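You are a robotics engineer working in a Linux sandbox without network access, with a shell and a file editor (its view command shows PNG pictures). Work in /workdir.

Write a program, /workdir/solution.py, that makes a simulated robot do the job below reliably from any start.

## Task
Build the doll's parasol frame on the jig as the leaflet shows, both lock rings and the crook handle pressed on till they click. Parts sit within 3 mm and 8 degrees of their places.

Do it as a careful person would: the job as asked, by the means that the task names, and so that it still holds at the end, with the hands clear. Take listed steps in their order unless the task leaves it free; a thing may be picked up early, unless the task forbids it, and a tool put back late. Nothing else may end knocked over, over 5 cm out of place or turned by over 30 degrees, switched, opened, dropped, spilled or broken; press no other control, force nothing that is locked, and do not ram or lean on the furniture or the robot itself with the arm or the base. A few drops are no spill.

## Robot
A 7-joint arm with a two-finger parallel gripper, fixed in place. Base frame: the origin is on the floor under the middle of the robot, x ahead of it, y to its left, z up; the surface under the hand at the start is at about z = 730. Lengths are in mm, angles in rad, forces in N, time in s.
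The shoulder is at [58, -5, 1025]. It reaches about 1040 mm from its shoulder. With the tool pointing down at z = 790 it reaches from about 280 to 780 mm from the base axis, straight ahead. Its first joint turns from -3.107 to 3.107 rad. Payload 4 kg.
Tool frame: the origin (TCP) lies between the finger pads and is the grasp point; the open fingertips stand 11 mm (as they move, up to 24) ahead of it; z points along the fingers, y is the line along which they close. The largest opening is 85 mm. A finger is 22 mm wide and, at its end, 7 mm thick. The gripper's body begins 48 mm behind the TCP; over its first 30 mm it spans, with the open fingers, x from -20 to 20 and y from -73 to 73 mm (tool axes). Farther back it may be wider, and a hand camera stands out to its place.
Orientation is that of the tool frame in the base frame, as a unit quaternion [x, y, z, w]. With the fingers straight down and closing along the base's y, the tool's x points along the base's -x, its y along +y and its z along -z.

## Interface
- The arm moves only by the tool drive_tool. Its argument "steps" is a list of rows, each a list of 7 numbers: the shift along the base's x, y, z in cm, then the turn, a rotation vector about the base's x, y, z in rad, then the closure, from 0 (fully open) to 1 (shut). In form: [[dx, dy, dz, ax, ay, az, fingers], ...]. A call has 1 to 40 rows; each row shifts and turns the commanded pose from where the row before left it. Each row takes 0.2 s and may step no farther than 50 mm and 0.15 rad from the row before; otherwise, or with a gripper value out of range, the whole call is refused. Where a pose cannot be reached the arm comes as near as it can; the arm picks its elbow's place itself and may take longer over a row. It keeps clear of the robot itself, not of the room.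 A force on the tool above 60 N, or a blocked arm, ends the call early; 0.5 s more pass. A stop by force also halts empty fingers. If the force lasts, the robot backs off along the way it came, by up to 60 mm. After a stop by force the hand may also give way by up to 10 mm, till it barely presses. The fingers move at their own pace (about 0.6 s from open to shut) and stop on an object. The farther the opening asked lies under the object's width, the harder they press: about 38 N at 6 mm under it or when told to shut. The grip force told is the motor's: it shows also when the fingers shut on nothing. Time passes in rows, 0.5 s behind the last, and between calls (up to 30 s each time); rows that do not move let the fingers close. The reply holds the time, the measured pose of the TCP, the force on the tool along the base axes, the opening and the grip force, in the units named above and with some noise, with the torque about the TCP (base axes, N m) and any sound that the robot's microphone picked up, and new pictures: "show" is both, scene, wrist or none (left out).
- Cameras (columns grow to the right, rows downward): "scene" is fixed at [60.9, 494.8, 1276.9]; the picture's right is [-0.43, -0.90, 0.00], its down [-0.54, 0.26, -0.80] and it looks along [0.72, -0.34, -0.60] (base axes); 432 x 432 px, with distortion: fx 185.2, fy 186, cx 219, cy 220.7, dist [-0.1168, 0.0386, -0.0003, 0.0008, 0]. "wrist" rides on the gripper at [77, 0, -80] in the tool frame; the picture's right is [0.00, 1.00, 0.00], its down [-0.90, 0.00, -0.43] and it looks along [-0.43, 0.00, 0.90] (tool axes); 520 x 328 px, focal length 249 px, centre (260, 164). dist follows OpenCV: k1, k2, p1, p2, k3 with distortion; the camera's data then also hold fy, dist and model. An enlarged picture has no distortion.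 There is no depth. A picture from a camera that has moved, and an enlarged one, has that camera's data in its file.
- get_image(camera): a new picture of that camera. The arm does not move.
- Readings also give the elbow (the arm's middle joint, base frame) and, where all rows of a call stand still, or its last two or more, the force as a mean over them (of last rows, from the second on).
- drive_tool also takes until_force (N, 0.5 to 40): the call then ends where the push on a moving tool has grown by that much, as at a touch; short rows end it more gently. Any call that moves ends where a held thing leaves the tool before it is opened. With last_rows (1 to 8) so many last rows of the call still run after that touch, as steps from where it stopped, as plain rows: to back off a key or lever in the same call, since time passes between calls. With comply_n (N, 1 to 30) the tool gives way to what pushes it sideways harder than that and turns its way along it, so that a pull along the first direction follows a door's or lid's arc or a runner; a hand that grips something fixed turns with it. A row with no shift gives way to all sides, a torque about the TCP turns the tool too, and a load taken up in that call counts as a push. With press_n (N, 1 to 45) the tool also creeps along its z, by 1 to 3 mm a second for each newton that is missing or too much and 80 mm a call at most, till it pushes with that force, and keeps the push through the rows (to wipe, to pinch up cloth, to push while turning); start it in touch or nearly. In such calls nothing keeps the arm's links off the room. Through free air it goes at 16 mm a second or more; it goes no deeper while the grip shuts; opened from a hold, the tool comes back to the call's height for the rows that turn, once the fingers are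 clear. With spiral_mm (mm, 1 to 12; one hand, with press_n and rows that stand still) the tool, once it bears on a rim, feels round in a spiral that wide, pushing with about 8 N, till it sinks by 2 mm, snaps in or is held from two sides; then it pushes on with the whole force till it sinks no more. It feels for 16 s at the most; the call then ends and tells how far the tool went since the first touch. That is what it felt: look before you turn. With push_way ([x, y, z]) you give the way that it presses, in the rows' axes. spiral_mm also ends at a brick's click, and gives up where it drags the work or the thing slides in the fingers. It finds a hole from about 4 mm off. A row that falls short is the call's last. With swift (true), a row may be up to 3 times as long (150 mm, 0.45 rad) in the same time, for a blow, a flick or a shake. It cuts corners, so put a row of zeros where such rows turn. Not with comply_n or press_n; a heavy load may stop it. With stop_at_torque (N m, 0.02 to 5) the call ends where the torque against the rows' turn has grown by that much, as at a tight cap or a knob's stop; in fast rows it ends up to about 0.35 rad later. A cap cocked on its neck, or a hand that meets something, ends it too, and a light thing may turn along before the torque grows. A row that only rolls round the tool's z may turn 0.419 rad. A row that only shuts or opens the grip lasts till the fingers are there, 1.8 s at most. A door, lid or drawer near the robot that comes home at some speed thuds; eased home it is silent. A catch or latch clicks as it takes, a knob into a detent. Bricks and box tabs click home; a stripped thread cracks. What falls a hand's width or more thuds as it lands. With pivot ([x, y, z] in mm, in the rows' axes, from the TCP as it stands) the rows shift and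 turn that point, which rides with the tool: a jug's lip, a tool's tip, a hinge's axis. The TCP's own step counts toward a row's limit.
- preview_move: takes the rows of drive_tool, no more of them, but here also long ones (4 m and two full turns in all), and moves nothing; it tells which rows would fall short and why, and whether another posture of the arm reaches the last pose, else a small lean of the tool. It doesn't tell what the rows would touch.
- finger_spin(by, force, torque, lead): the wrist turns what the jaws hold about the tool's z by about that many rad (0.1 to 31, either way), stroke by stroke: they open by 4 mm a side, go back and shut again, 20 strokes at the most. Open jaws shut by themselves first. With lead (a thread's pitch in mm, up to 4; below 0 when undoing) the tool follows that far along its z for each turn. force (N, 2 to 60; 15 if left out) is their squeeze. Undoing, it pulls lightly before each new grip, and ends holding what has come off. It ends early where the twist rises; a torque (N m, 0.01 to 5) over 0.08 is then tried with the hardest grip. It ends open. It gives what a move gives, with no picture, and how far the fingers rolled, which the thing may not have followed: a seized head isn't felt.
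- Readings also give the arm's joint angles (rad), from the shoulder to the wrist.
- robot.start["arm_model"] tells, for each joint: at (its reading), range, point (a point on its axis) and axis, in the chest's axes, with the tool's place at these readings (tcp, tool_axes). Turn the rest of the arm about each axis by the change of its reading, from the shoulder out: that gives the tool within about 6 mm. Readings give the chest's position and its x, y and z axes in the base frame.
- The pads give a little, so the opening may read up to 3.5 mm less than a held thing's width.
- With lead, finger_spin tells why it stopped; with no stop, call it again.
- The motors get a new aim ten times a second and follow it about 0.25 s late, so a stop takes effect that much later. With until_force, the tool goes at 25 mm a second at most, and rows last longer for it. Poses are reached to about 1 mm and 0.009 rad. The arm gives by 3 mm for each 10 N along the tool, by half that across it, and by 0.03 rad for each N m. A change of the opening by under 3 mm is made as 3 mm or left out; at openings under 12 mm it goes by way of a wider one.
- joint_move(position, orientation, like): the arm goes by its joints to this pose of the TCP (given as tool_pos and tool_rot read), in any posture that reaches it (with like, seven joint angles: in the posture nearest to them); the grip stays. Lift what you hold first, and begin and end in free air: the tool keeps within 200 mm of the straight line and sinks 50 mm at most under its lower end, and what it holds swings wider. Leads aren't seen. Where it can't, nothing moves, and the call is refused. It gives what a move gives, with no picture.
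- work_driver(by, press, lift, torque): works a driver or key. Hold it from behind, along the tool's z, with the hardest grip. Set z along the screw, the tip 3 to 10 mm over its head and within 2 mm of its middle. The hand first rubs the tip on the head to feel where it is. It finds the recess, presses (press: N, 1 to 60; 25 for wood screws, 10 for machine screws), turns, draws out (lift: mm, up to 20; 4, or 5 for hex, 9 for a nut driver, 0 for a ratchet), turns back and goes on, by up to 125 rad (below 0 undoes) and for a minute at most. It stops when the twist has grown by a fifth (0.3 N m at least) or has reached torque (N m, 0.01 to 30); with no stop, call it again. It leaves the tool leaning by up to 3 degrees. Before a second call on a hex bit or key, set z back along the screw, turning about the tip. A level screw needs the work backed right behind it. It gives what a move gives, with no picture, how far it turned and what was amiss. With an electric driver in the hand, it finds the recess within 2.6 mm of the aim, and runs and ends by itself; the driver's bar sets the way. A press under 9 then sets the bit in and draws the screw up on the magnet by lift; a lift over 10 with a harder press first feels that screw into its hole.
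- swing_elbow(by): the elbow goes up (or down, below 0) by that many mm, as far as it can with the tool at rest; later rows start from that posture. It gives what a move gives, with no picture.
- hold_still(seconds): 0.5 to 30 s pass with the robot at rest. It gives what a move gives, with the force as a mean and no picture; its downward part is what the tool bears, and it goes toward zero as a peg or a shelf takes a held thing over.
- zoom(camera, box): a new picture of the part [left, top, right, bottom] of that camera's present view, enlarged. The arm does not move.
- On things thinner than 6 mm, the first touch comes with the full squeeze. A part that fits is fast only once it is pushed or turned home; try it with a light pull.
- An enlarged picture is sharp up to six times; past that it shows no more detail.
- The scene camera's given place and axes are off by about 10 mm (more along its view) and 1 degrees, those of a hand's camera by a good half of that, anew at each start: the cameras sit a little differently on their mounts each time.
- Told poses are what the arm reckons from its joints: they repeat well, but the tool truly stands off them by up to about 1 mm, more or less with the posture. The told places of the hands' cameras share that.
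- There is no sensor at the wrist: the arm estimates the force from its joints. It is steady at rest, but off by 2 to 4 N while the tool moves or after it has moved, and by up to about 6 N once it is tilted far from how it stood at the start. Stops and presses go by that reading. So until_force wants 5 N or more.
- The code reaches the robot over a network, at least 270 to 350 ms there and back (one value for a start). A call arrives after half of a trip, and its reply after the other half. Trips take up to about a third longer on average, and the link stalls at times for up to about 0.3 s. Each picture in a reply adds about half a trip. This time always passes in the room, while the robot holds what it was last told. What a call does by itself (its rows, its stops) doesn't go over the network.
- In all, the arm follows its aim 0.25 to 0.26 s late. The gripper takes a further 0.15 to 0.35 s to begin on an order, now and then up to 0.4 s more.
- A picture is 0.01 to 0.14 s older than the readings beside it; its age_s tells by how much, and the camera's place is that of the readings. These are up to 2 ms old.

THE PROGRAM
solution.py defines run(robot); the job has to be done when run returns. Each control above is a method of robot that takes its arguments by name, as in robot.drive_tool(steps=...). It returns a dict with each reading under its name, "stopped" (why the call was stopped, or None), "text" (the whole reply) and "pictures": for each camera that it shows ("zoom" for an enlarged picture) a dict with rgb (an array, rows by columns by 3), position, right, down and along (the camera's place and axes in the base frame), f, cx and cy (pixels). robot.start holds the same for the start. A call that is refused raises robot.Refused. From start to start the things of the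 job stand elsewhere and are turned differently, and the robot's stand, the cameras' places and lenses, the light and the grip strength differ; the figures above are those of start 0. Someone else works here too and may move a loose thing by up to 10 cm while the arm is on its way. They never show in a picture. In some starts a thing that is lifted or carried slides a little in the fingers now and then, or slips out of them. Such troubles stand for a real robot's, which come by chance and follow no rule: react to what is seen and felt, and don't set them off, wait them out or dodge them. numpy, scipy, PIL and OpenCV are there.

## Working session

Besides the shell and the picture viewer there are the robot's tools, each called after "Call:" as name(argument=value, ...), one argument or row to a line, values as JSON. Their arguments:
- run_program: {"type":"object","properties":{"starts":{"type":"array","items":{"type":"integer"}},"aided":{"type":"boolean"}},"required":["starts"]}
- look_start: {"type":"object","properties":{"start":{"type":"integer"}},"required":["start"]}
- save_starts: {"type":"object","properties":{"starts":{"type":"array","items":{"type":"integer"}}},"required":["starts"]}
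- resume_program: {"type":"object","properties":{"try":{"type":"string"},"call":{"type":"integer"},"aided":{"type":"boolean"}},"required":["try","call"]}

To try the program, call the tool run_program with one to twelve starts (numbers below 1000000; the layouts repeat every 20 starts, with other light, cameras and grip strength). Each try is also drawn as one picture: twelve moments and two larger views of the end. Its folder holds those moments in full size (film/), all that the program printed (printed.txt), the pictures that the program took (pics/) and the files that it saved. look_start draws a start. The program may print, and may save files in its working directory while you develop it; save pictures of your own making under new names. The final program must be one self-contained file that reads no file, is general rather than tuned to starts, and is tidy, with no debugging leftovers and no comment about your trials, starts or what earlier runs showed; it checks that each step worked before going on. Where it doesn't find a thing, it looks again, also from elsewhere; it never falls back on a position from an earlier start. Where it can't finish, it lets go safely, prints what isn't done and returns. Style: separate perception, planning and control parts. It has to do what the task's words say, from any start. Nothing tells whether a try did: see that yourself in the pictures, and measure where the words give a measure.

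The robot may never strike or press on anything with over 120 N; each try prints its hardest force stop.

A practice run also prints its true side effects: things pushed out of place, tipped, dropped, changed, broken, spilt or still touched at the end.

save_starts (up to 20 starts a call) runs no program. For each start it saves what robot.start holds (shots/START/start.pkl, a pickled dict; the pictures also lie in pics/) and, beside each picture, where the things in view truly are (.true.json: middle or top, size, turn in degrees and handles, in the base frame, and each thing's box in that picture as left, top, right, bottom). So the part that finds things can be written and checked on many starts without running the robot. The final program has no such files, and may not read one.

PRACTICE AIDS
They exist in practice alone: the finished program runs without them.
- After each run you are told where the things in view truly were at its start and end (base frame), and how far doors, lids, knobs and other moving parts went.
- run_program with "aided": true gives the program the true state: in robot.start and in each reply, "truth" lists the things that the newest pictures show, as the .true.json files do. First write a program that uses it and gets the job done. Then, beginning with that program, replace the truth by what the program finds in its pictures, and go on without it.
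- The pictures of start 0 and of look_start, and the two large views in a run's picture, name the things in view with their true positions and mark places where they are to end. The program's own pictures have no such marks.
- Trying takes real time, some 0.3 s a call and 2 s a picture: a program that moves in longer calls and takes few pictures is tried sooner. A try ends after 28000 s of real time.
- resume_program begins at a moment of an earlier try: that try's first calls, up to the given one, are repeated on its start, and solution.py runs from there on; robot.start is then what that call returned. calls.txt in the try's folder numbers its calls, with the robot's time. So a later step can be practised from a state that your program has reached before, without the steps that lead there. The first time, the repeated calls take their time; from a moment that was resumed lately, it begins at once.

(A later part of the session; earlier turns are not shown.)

```bash
cd /workdir && ls src dev && wc -l src/*.py && cat build.sh
```

```text
dev:
base.py
devlib.py
dims.py
e1.py
explore.py
hand.py
hooks.py
look.py
m1.py
m10.py
m11.py
m12.py
m13.py
m2.py
m3.py
m4.py
m5.py
m6.py
m7.py
m8.py
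m9.py
mount10.pkl
overview.py
overview.txt
rods10.pkl
run10.py
s.png
s1.png
s2.png
scenes.png
sheet.py
survey0.py
t1.py
t2.py
t3.py
wrists.png

src:
00_geometry.py
10_models.py
20_fitting.py
40_motion.py
45_handling.py
50_arm.py
60_job.py
  257 src/00_geometry.py
  266 src/10_models.py
  196 src/20_fitting.py
  248 src/40_motion.py
  125 src/45_handling.py
   91 src/50_arm.py
  191 src/60_job.py
 1374 total
#!/bin/bash
# build.sh [extra dev files]  -> solution.py
cd /workdir; cat src/*.py "$@" > solution.py; python3 -c "import ast;ast.parse(open('solution.py').read())" && wc -l solution.py
```

```bash
cd /workdir && cat src/00_geometry.py src/10_models.py
```

```text
"""Builds the doll's parasol frame on its jig.

The file has five parts: geometry, models of the things, perception, planning and control;
the job at its end puts them together. Lengths are in mm, angles in rad, forces in N.
Poses are 4 x 4 matrices in the base frame unless their name says otherwise.
"""
import functools
import itertools
from dataclasses import dataclass, field

import cv2
import numpy as np
from scipy.spatial import ConvexHull
from scipy.spatial.transform import Rotation

# ======================================================================================
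# Geometry
# ======================================================================================

DEG = np.pi / 180
SIXTH = np.pi / 3
UP = np.array([0.0, 0.0, 1.0])


def shift(x=0.0, y=0.0, z=0.0):
    pose = np.eye(4)
    pose[:3, 3] = x, y, z
    return pose


def turn(vector):
    pose = np.eye(4)
    pose[:3, :3] = cv2.Rodrigues(np.asarray(vector, float))[0]
    return pose


def turn_x(angle):
    return turn([angle, 0, 0])


def turn_y(angle):
    return turn([0, angle, 0])


def turn_z(angle):
    return turn([0, 0, angle])


def inverse(pose):
    result = np.eye(4)
    result[:3, :3] = pose[:3, :3].T
    result[:3, 3] = -pose[:3, :3].T @ pose[:3, 3]
    return result


def apply(pose, points):
    return np.asarray(points, float) @ pose[:3, :3].T + pose[:3, 3]


def rotation_vector(matrix):
    return Rotation.from_matrix(matrix[:3, :3]).as_rotvec()


def nudged(pose, twist):
    """The pose moved along and turned about its own axes."""
    return pose @ shift(*twist[:3]) @ turn(twist[3:])


def twist_between(start, end):
    step = inverse(start) @ end
    return np.r_[step[:3, 3], rotation_vector(step)]


def gap(first, second):
    """Distance and angle between two poses."""
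    twist = twist_between(first, second)
    return norm(twist[:3]), norm(twist[3:])


def raised(pose, height):
    return shift(z=height) @ pose


def norm(vectors):
    return np.linalg.norm(vectors, axis=-1)


def unit(vectors):
    return vectors / np.maximum(norm(vectors), 1e-9)[..., None]


def wrap(angle, period=2 * np.pi):
    return (angle + period / 2) % period - period / 2


def bearing(vector):
    return np.arctan2(vector[1], vector[0])


def heading(angle):
    return np.array([np.cos(angle), np.sin(angle), 0.0])


def yaw_of(pose):
    return bearing(pose[:3, 0])


def tilt_of(pose):
    return np.arccos(np.clip(pose[2, 2], -1, 1))


def level_pose(place, yaw):
    return shift(*place) @ turn_z(yaw)


def swing(start, end):
    """The shortest turn that takes one direction to another."""
    axis = np.cross(start, end)
    if norm(axis) < 1e-9:
        axis = 1e-12 * np.cross(start, [0.6, 0.64, 0.48])
    return turn(axis / norm(axis) * np.arctan2(norm(axis), start @ end))


def circle(radius, z=0.0, count=48, phase=0.0):
    angles = phase + np.arange(count) * 2 * np.pi / count
    return np.c_[radius * np.cos(angles), radius * np.sin(angles), np.full(count, z)]


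def rounded(corners, radius, steps=4):
    """A convex counter-clockwise outline with its corners rounded."""
    corners, outline = np.asarray(corners, float), []
    for before, corner, after in zip(np.roll(corners, 1, 0), corners, np.roll(corners, -1, 0)):
        first = bearing(corner - before) - np.pi / 2
        sweep = wrap(bearing(after - corner) - np.pi / 2 - first)
        centre = corner - heading(first + sweep / 2)[:2] * radius / np.cos(sweep / 2)
        outline += [centre + radius * heading(first + sweep * k / steps)[:2] for k in range(steps + 1)]
    return np.array(outline)


def rectangle(half_x, half_y):
    return np.array([[half_x, -half_y], [half_x, half_y], [-half_x, half_y], [-half_x, -half_y]], float)


class Shape:
    """A rigid thing: its sharp edges, its round sides and the convex solids that fill it."""

    def __init__(self):
        self.edges = np.zeros((0, 2, 3))
        self.barrels = np.zeros((0, 8))
        self.solids = []
        self._packed = None

    def loop(self, points):
        self.edges = np.concatenate([self.edges, np.stack([points, np.roll(points, -1, 0)], 1)])
        return self

    def solid(self, points, edges=True):
        """Adds the convex hull of the points."""
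        points = np.asarray(points, float)
        hull = ConvexHull(points)
        _, distinct = np.unique(np.round(hull.equations, 3) + 0.0, axis=0, return_index=True)
        self.solids.append((hull.equations[distinct], points[hull.vertices]))
        if edges:
            pairs = {tuple(sorted(np.delete(face, k)))
                     for face, plane, neighbours in zip(hull.simplices, hull.equations, hull.neighbors)
                     for k, other in enumerate(neighbours) if plane[:3] @ hull.equations[other, :3] < 0.93}
            self.edges = np.concatenate([self.edges, points[np.array(sorted(pairs))]])
        return self

    def prism(self, outline, bottom, top, edges=True):
        return self.solid([[x, y, z] for z in (bottom, top) for x, y in np.asarray(outline)[:, :2]], edges)

    def box(self, xs, ys, zs, edges=True):
        return self.solid(list(itertools.product(xs, ys, zs)), edges)

    def barrel(self, start, end, radius, end_radius=None):
        """Adds a round side, whose outline depends on where it is seen from."""
        row = np.r_[start, end, radius, radius if end_radius is None else end_radius]
        self.barrels = np.vstack([self.barrels, row])
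        return self

    def turned(self, profile, bore=()):
        """Adds a body of revolution about z; profile and bore list (radius, z) from below."""
        for radius, z in (*profile, *bore):
            self.loop(circle(radius, z))
        for (r0, z0), (r1, z1) in zip(profile, profile[1:]):
            if z1 - z0 > 2:
                self.barrel([0, 0, z0], [0, 0, z1], r0, r1)
        if not bore:
            return self.solid(np.vstack([circle(r, z, 12) for r, z in profile]), False)
        for k in range(8):
            ring = [circle(r, z, 16)[[2 * k, 2 * k + 1, (2 * k + 2) % 16]] for r, z in profile]
            ring += [circle(r / np.cos(np.pi / 8), z, 8)[[k, (k + 1) % 8]] for r, z in bore]
            self.solid(np.vstack(ring), False)
        return self

    def add(self, other, pose):
        self.edges = np.concatenate([self.edges, apply(pose, other.edges)])
        ends = [apply(pose, other.barrels[:, k:k + 3]) for k in (0, 3)]
        self.barrels = np.vstack([self.barrels, np.c_[ends[0], ends[1], other.barrels[:, 6:]]])
        self.solids += [(planes @ inverse(pose), apply(pose, corners)) for planes, corners in other.solids]
        return self

    def outline(self, eye):
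        """All edges, with the sides of the barrels as they are seen from the eye."""
        start, end, radii = self.barrels[:, :3], self.barrels[:, 3:6], self.barrels[:, 6:]
        axis = unit(end - start)
        towards = eye - start
        towards = towards - axis * np.sum(towards * axis, 1, keepdims=True)
        cosine = np.minimum(radii[:, 0] / np.maximum(norm(towards), 1e-6), 1)[:, None]
        front, side = unit(towards) * cosine, np.cross(axis, unit(towards)) * np.sqrt(1 - cosine ** 2)
        sides = [np.stack([start + out * radii[:, :1], end + out * radii[:, 1:]], 1)
                 for out in (front + side, front - side)]
        return np.concatenate([self.edges, *sides])

    @property
    def corners(self):
        return np.vstack([corners for _, corners in self.solids])

    @property
    def spheres(self):
        """Middles and radii of spheres round the solids."""
        if self._packed is None:
            middles = np.array([(c.min(0) + c.max(0)) / 2 for _, c in self.solids])
            self._packed = middles, np.array([norm(c - m).max() for (_, c), m in zip(self.solids, middles)])
        return self._packed

    def hides(self, points, eye, margin=-0.12):
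        """Which of the points this shape, grown by the margin, hides from the eye."""
        hidden = np.zeros(len(points), bool)
        if not self.solids or not len(points):
            return hidden
        rays = eye - points
        middles, radii = self.spheres
        offsets = middles[:, None] - points
        along = np.clip(np.sum(offsets * rays, 2) / np.sum(rays * rays, 1), 0, 1)
        near = norm(offsets - along[..., None] * rays) < radii[:, None] + max(margin, 0)
        for k in np.flatnonzero(near.any(1)):
            which = np.flatnonzero(near[k] & ~hidden)
            planes = self.solids[k][0]
            height = points[which] @ planes[:, :3].T + planes[:, 3] - margin
            rate = rays[which] @ planes[:, :3].T
            crossing = -height / np.where(np.abs(rate) < 1e-9, 1e-9, rate)
            enter = np.where(rate <= -1e-9, crossing, 0).max(1, initial=0)
            leave = np.where(rate > -1e-9, crossing, 1).min(1, initial=1)
            hidden[which] = enter < leave
        return hidden

    def clearance(self, points, limit):
        """For each point, a lower bound of its distance from the shape, up to the limit."""
        result = np.full(len(points), float(limit))
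        middles, radii = self.spheres
        near = norm(middles[:, None] - points) < radii[:, None] + limit
        for k in np.flatnonzero(near.any(1)):
            planes, which = self.solids[k][0], np.flatnonzero(near[k])
            result[which] = np.minimum(result[which], (points[which] @ planes[:, :3].T + planes[:, 3]).max(1))
        return result


# ======================================================================================
# Models of the things and of the hand
# ======================================================================================

TABLE_Z = 730.0
SLAB_TOP = 12.0
LANES = (-85, -51, -17, 17, 51, 85)
STICK_TOP = 200.0
PIN_RADIUS = 16.1
MAX_OPENING = 85.0


def jig_shape():
    """Origin under the stick on the table, x towards a fork."""
    jig = Shape().prism(rounded(circle(165, 0, 6)[:, :2], 20), 0, 16)
    jig.turned([(49.9, 16), (49.9, 26), (47.9, 28)]).turned([(9.5, 28), (9.5, 34)])
    jig.solid(np.vstack([circle(r, z, 6, SIXTH / 2) for r, z in ((5.2, 34), (5.2, 168), (4.2, 170))]))
    jig.turned([(3.03, 170), (3.03, 198.85), (1.9, STICK_TOP)])
    fork = Shape().box((128, 140), (-11, 11), (16, 40))
    for side in (1, -1):
        fork.solid([(x, side * y, z) for x in (128, 140) for y, z in ((3.1, 40), (11, 40), (11, 49), (5.7, 49))])
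    for k in range(6):
        jig.add(fork, turn_z(k * SIXTH))
    return jig


def hub_shape(top):
    """The notch or the runner: origin in the middle of the underside, x along a slot."""
    mirror = turn_z(SIXTH) @ np.diag([1, -1, 1, 1.0])
    ridge = heading(SIXTH / 2)

    def both_sides(points):
        return np.vstack([points, apply(mirror, points)])

    def at(radius, z):
        return radius * ridge + [0, 0, z]

    sector = Shape().solid(both_sides([(x, 3.17, z) for x in (9.2, 25.03) for z in (0, 9)]
                                      + [at(25.45, 0), at(25.45, 9)]), False)
    lip = Shape().solid([(x, 3.17, z) for x in (19.2, 25.03) for z in (9, 12)] + [(20.15, 4.36, 14.5), (24.7, 4.36, 14.5)]
                        + [at(22.17, 9), at(22.17, 12), at(23.27, 14.5), at(25.45, 9), at(25.45, 14.5)], False)
    lines = [[(10, 3.17, 0), (25.03, 3.17, 0), at(25.45, 0), at(25.45, 14.5), (24.7, 4.36, 14.5), (20.15, 4.36, 14.5),
              at(23.27, 14.5)],
             [(25.03, 3.17, 0), (25.03, 3.17, 12), (24.7, 4.36, 14.5)],
             [(10, 3.17, 9), (19.2, 3.17, 9), at(22.17, 9)],
             [(19.2, 3.17, 9), (19.2, 3.17, 12), (25.03, 3.17, 12)],
             [(19.2, 3.17, 12), (20.15, 4.36, 14.5)]]
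    lip.edges = np.array([pair for line in lines for pair in zip(line, line[1:])], float)
    sector.add(lip, np.eye(4)).add(lip, mirror)
    hub = Shape().turned([(10.5, 0), (10.5, top - 1), (9.5, top)])
    hub.loop(circle(5.48, top, 6, SIXTH / 2)).loop(circle(5.48, 0, 6, SIXTH / 2))
    for k in range(6):
        hub.add(sector, turn_z(k * SIXTH))
    return hub


def tube_shape(radius, height, bevel, bore, lead_in):
    """A ring that is the same either way up: origin in the middle of the underside."""
    return Shape().turned([(radius - bevel, 0), (radius, bevel), (radius, height - bevel), (radius - bevel, height)],
                          [(bore + lead_in, 0), (bore, lead_in), (bore, height - lead_in), (bore + lead_in, height)])


def cup_shape():
    """Origin in the middle of the open underside."""
    cup = Shape().turned([(14.5, 0), (15, 0.5), (15, 12.5), (14.5, 13)], [(12.45, 0), (12.45, 10)])
    return cup.loop(circle(3.85, 13)).loop(circle(3.85, 10)).solid(np.vstack([circle(14, z, 12) for z in (10, 13)]), False)


def crook_shape():
    """Origin in the middle of the socket's mouth, the hook towards x."""
    crook = Shape().turned([(6.5, 0), (6.5, 40)])
    spine = [np.array([18.1 - 18.1 * np.cos(a), 0, 40.1 + 18.1 * np.sin(a)]) for a in np.linspace(0, 3.43, 15)]
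    for start, end in zip(spine, spine[1:]):
        ring = apply(swing(UP, unit(end - start)), circle(6.1, 0, 8))
        crook.barrel(start, end, 6.4).solid(np.vstack([start + ring, end + ring]), False)
    return crook.loop(spine[-1] + apply(turn_y(3.43), circle(6.4)))


def rod_shape(near, far, half_width, half_height, bevel):
    """A rib's or stretcher's bar and cross pin: origin in the pin, x along the bar."""
    profile = [(x, side * z) for side in (1, -1) for x, z in (
        (near, half_height - bevel), (near + bevel, half_height), (far - bevel, half_height), (far, half_height - bevel))]
    rod = Shape().solid([(x, y, z) for x, z in profile for y in (-half_width, half_width)])
    return rod.add(Shape().turned([(1.5, -6.2), (1.5, 6.2)]), turn_x(np.pi / 2))


def rib_shape():
    rib = rod_shape(-4, 148.7, 2.5, 3.85, 2.4)
    for side in (1, -1):
        section = ((2.5, -3), (3.85, -3), (5.87, 12.1), (4.55, 12.1), (2.5, 3.85))
        rib.solid([(x, side * y, z) for x in (63.85, 80) for y, z in section])
    return rib


def slab_shape(half_x, half_y):
    return Shape().prism(rounded(rectangle(half_x, half_y), 8, 3), 0, SLAB_TOP)


def board_shape():
    """Origin under the middle, y from the hubs' pegs to the crook's socket."""
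    board = slab_shape(85, 145)
    board.add(Shape().turned([(13.2, 12), (13.2, 26)], [(7.1, 12), (7.1, 26)]), shift(30, 105))
    board.add(Shape().turned([(21, 12), (21, 15)], [(15.8, 12), (15.8, 15)]), shift(42, 35))
    for x in (-42, 42):
        board.add(Shape().turned([(4, 12), (4, 21), (3, 22)]), shift(x, -105))
        board.add(Shape().turned([(14, 12), (14, 18)]).turned([(9.5, 18), (9.5, 23)]), shift(x, -35))
    board.add(Shape().turned([(4.5, 12), (4.5, 22)]), shift(-42, 35))
    return board.add(Shape().turned([(7, 12), (7, 16)]).turned([(2.5, 16), (2.5, 22)]), shift(-42, 105))


def rack_shape():
    """Origin under the middle, x along the rods from pin to tip."""
    rack = slab_shape(150, 107.5)
    for x in (-112, -68, -10, 105.3):
        rack.box((x - 4, x + 4), (-100, 100), (12, 22))
        for lane, side in itertools.product(LANES, (1, -1)):
            rack.box((x - 4, x + 4), (lane + side * 3.6, lane + side * 7.4), (22, 26))
    return rack


def leaflet_shape():
    """Origin in the middle of the sheet's lower edge, x towards its back."""
    sheet = np.array([[0, -210, 0], [145, -210, 265], [145, 210, 265], [0, 210, 0]], float)
    return Shape().loop(sheet).solid(np.vstack([sheet, [[193, -210, 0], [193, 210, 0]]]), False)


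def fingertip(opening):
    """How far the fingertips stand ahead of the TCP."""
    return np.sqrt(57.15 ** 2 - (opening / 2 - 5.3) ** 2) - 32.45


@functools.cache
def pads_shape(opening):
    pads, tip, half = Shape(), fingertip(opening), opening / 2
    for side in (1, -1):
        pads.box((-11, 11), (side * half, side * (half + 6.6)), (tip - 37.5, tip))
        pads.box((-8, 8), (side * (half + 6), side * (half + 13.5)), (tip - 40, tip - 6), False)
    return pads


@functools.cache
def links_shape(opening):
    """The fingers behind their pads, the gripper's body and the wrist, in the tool frame."""
    hand, tip, half = Shape(), fingertip(opening), opening / 2
    for side in (1, -1):
        links = ((half, tip - 36), (half + 17, tip - 36), (half + 31, tip - 50), (62 + 0.13 * opening, -62 - 0.33 * opening),
                 (30, -100), (5, -80))
        hand.solid([(x, side * y, z) for x in (-19.5, 19.5) for y, z in links], False)
    hand.box((-20, 20), (-25, 25), (-100, -48), False).box((-55, -30), (-18, 18), (-119, -81), False)
    return hand.solid(np.vstack([circle(r, z, 10) for r, z in ((39, -99), (39, -230), (50, -280), (50, -350))]), False)


@functools.cache
def bulk_shape(opening):
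    """All of the hand but the pads, with its cameras."""
    hand = Shape().add(links_shape(opening), np.eye(4)).box((35, 82), (-46, 46), (-165, -130), False)
    bracket = ((84, -80), (99, -99), (80, -113), (60, -92), (37, -124), (37, -112))
    return hand.solid([(x, y, z) for y in (-16, 16) for x, z in bracket], False)


def tool_axes(side, lean=0.0):
    """The tool pointing down with its camera towards the bearing `side`, and leaning over to it."""
    return turn_z(side) @ turn_x(np.pi) @ turn_y(-lean)


@dataclass(eq=False)
class Body:
    """A shape at a pose. In a fit it may stray from that pose by `slack`, along and about its axes."""
    shape: Shape
    pose: np.ndarray
    slack: tuple = (0,) * 6
    in_hand: bool = False
    score: float = 0.0
    spread: np.ndarray = None


@dataclass(eq=False)
class Grip:
    """The tool's pose in a part's frame, closing along the part's y."""
    pose: np.ndarray
    width: float
    cost: float

    @property
    def opening(self):
        return max(self.width + 12, 17)


def pinch(width, lean, x, z, cost):
    """The grip that has the pads' lowest corners at x and z."""
    pose = shift(x, 0, z) @ tool_axes(0, lean) @ shift(-11 if lean >= 0 else 11, 0, -fingertip(width))
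    return Grip(pose, width, cost)


def round_grips(width, floor, top, cost=0.0):
    """Grips across a round side that reaches from floor to top; leaning ones let the stick pass the hand."""
    grips = []
    for lean, x in ((0, 11), (15, 6), (25, 2), (32, 1), (38, 1), (44, 1), (45, 3), (45, 8), (58, 3.5)):
        covered = top - floor - x * np.tan(lean * DEG)
        if covered > 3:
            grips.append(pinch(width, lean * DEG, x, floor, cost + 6 / covered + (lean / 40) ** 2))
    return grips


def with_flipped(grips, height):
    """Adds the grips that take the part from its other end."""
    flip = shift(z=height) @ turn_x(np.pi)
    return grips + [Grip(flip @ grip.pose, grip.width, grip.cost + 1) for grip in grips]


def rod_grips(width, half_height, places, leans):
    return [pinch(width, lean * DEG, x + (11 if lean >= 0 else -11), -half_height - under, cost + abs(x - places[0]) / 20)
            for x in places for lean in leans for under, cost in ((4, 0), (-1, 1.5))]


def crook_grips():
    grips = [pinch(13, lean * DEG, x, 33, abs(lean) / 30) for lean, x in ((0, 15), (15, 9), (-15, -7), (30, 3), (-30, -3))]
    return grips + [Grip(grip.pose @ turn_z(np.pi), grip.width, grip.cost - 0.3) for grip in grips]


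@dataclass(eq=False)
class Kind:
    """A kind of part. Its twins are the poses in which it looks the same."""
    name: str
    shape: Shape
    grips: list
    turns: int = 1
    flip_height: float = 0.0

    def twins(self):
        count = self.turns or 24
        flips = [np.eye(4)] + [shift(z=self.flip_height) @ turn_x(np.pi)] * bool(self.flip_height)
        return [flip @ turn_z(2 * np.pi * k / count) for flip in flips for k in range(count)]

    def middle(self):
        return (self.shape.corners.min(0) + self.shape.corners.max(0)) / 2


NOTCH = Kind("notch", hub_shape(24), round_grips(21, 15.5, 23) + with_flipped(round_grips(50.1, 1.5, 12, 0.8), 14.5), 6)
RUNNER = Kind("runner", hub_shape(44), round_grips(21, 22, 43) + with_flipped(round_grips(50.1, 1.5, 12, 0.8), 14.5), 6)
RING = Kind("lock ring", tube_shape(25, 8, 1, 10.75, 1.4), round_grips(50, 1.2, 7), 0, 8)
SLEEVE = Kind("sleeve", tube_shape(8.8, 22, 0.5, 5.35, 1.15), round_grips(17.6, 4, 21.5), 0, 22)
CUP = Kind("tip cup", cup_shape(), with_flipped(round_grips(30, 1.5, 12.5), 13) + round_grips(30, 4, 12.5), 0)
COLLAR = Kind("collar", tube_shape(8.9, 11, 2.2, 3.2, 1.15), round_grips(17.8, 1.2, 8.8), 0, 11)
CROOK = Kind("crook handle", crook_shape(), crook_grips())
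RIB = Kind("rib", rib_shape(), rod_grips(5, 3.85, (50, 44), (8, 4, 0, -12, -22, -32, -42)))
STRETCHER = Kind("stretcher", rod_shape(-3, 86.2, 1.95, 2.9, 1.8), rod_grips(3.9, 2.9, (47, 43, 39), (-20, -25, -15, -32)))

JIG, BOARD, RACK, LEAFLET = jig_shape(), board_shape(), rack_shape(), leaflet_shape()
ON_BOARD = [(RING, shift(-42, -35, 18)), (RING, shift(42, -35, 18)), (SLEEVE, shift(-42, 35, 12)),
            (COLLAR, shift(-42, 105, 16)), (CROOK, shift(29.6, 105, 12) @ turn_y(3 * DEG))]
ON_RACK = [(kind, shift(x, lane, z)) for kind, x, z in ((RIB, -25, 25.85), (STRETCHER, -132, 24.9)) for lane in LANES]


@dataclass(eq=False)
class Part(Body):
    kind: Kind = None
    placed: bool = False

    @property
    def middle(self):
        return apply(self.pose, self.kind.middle)
```

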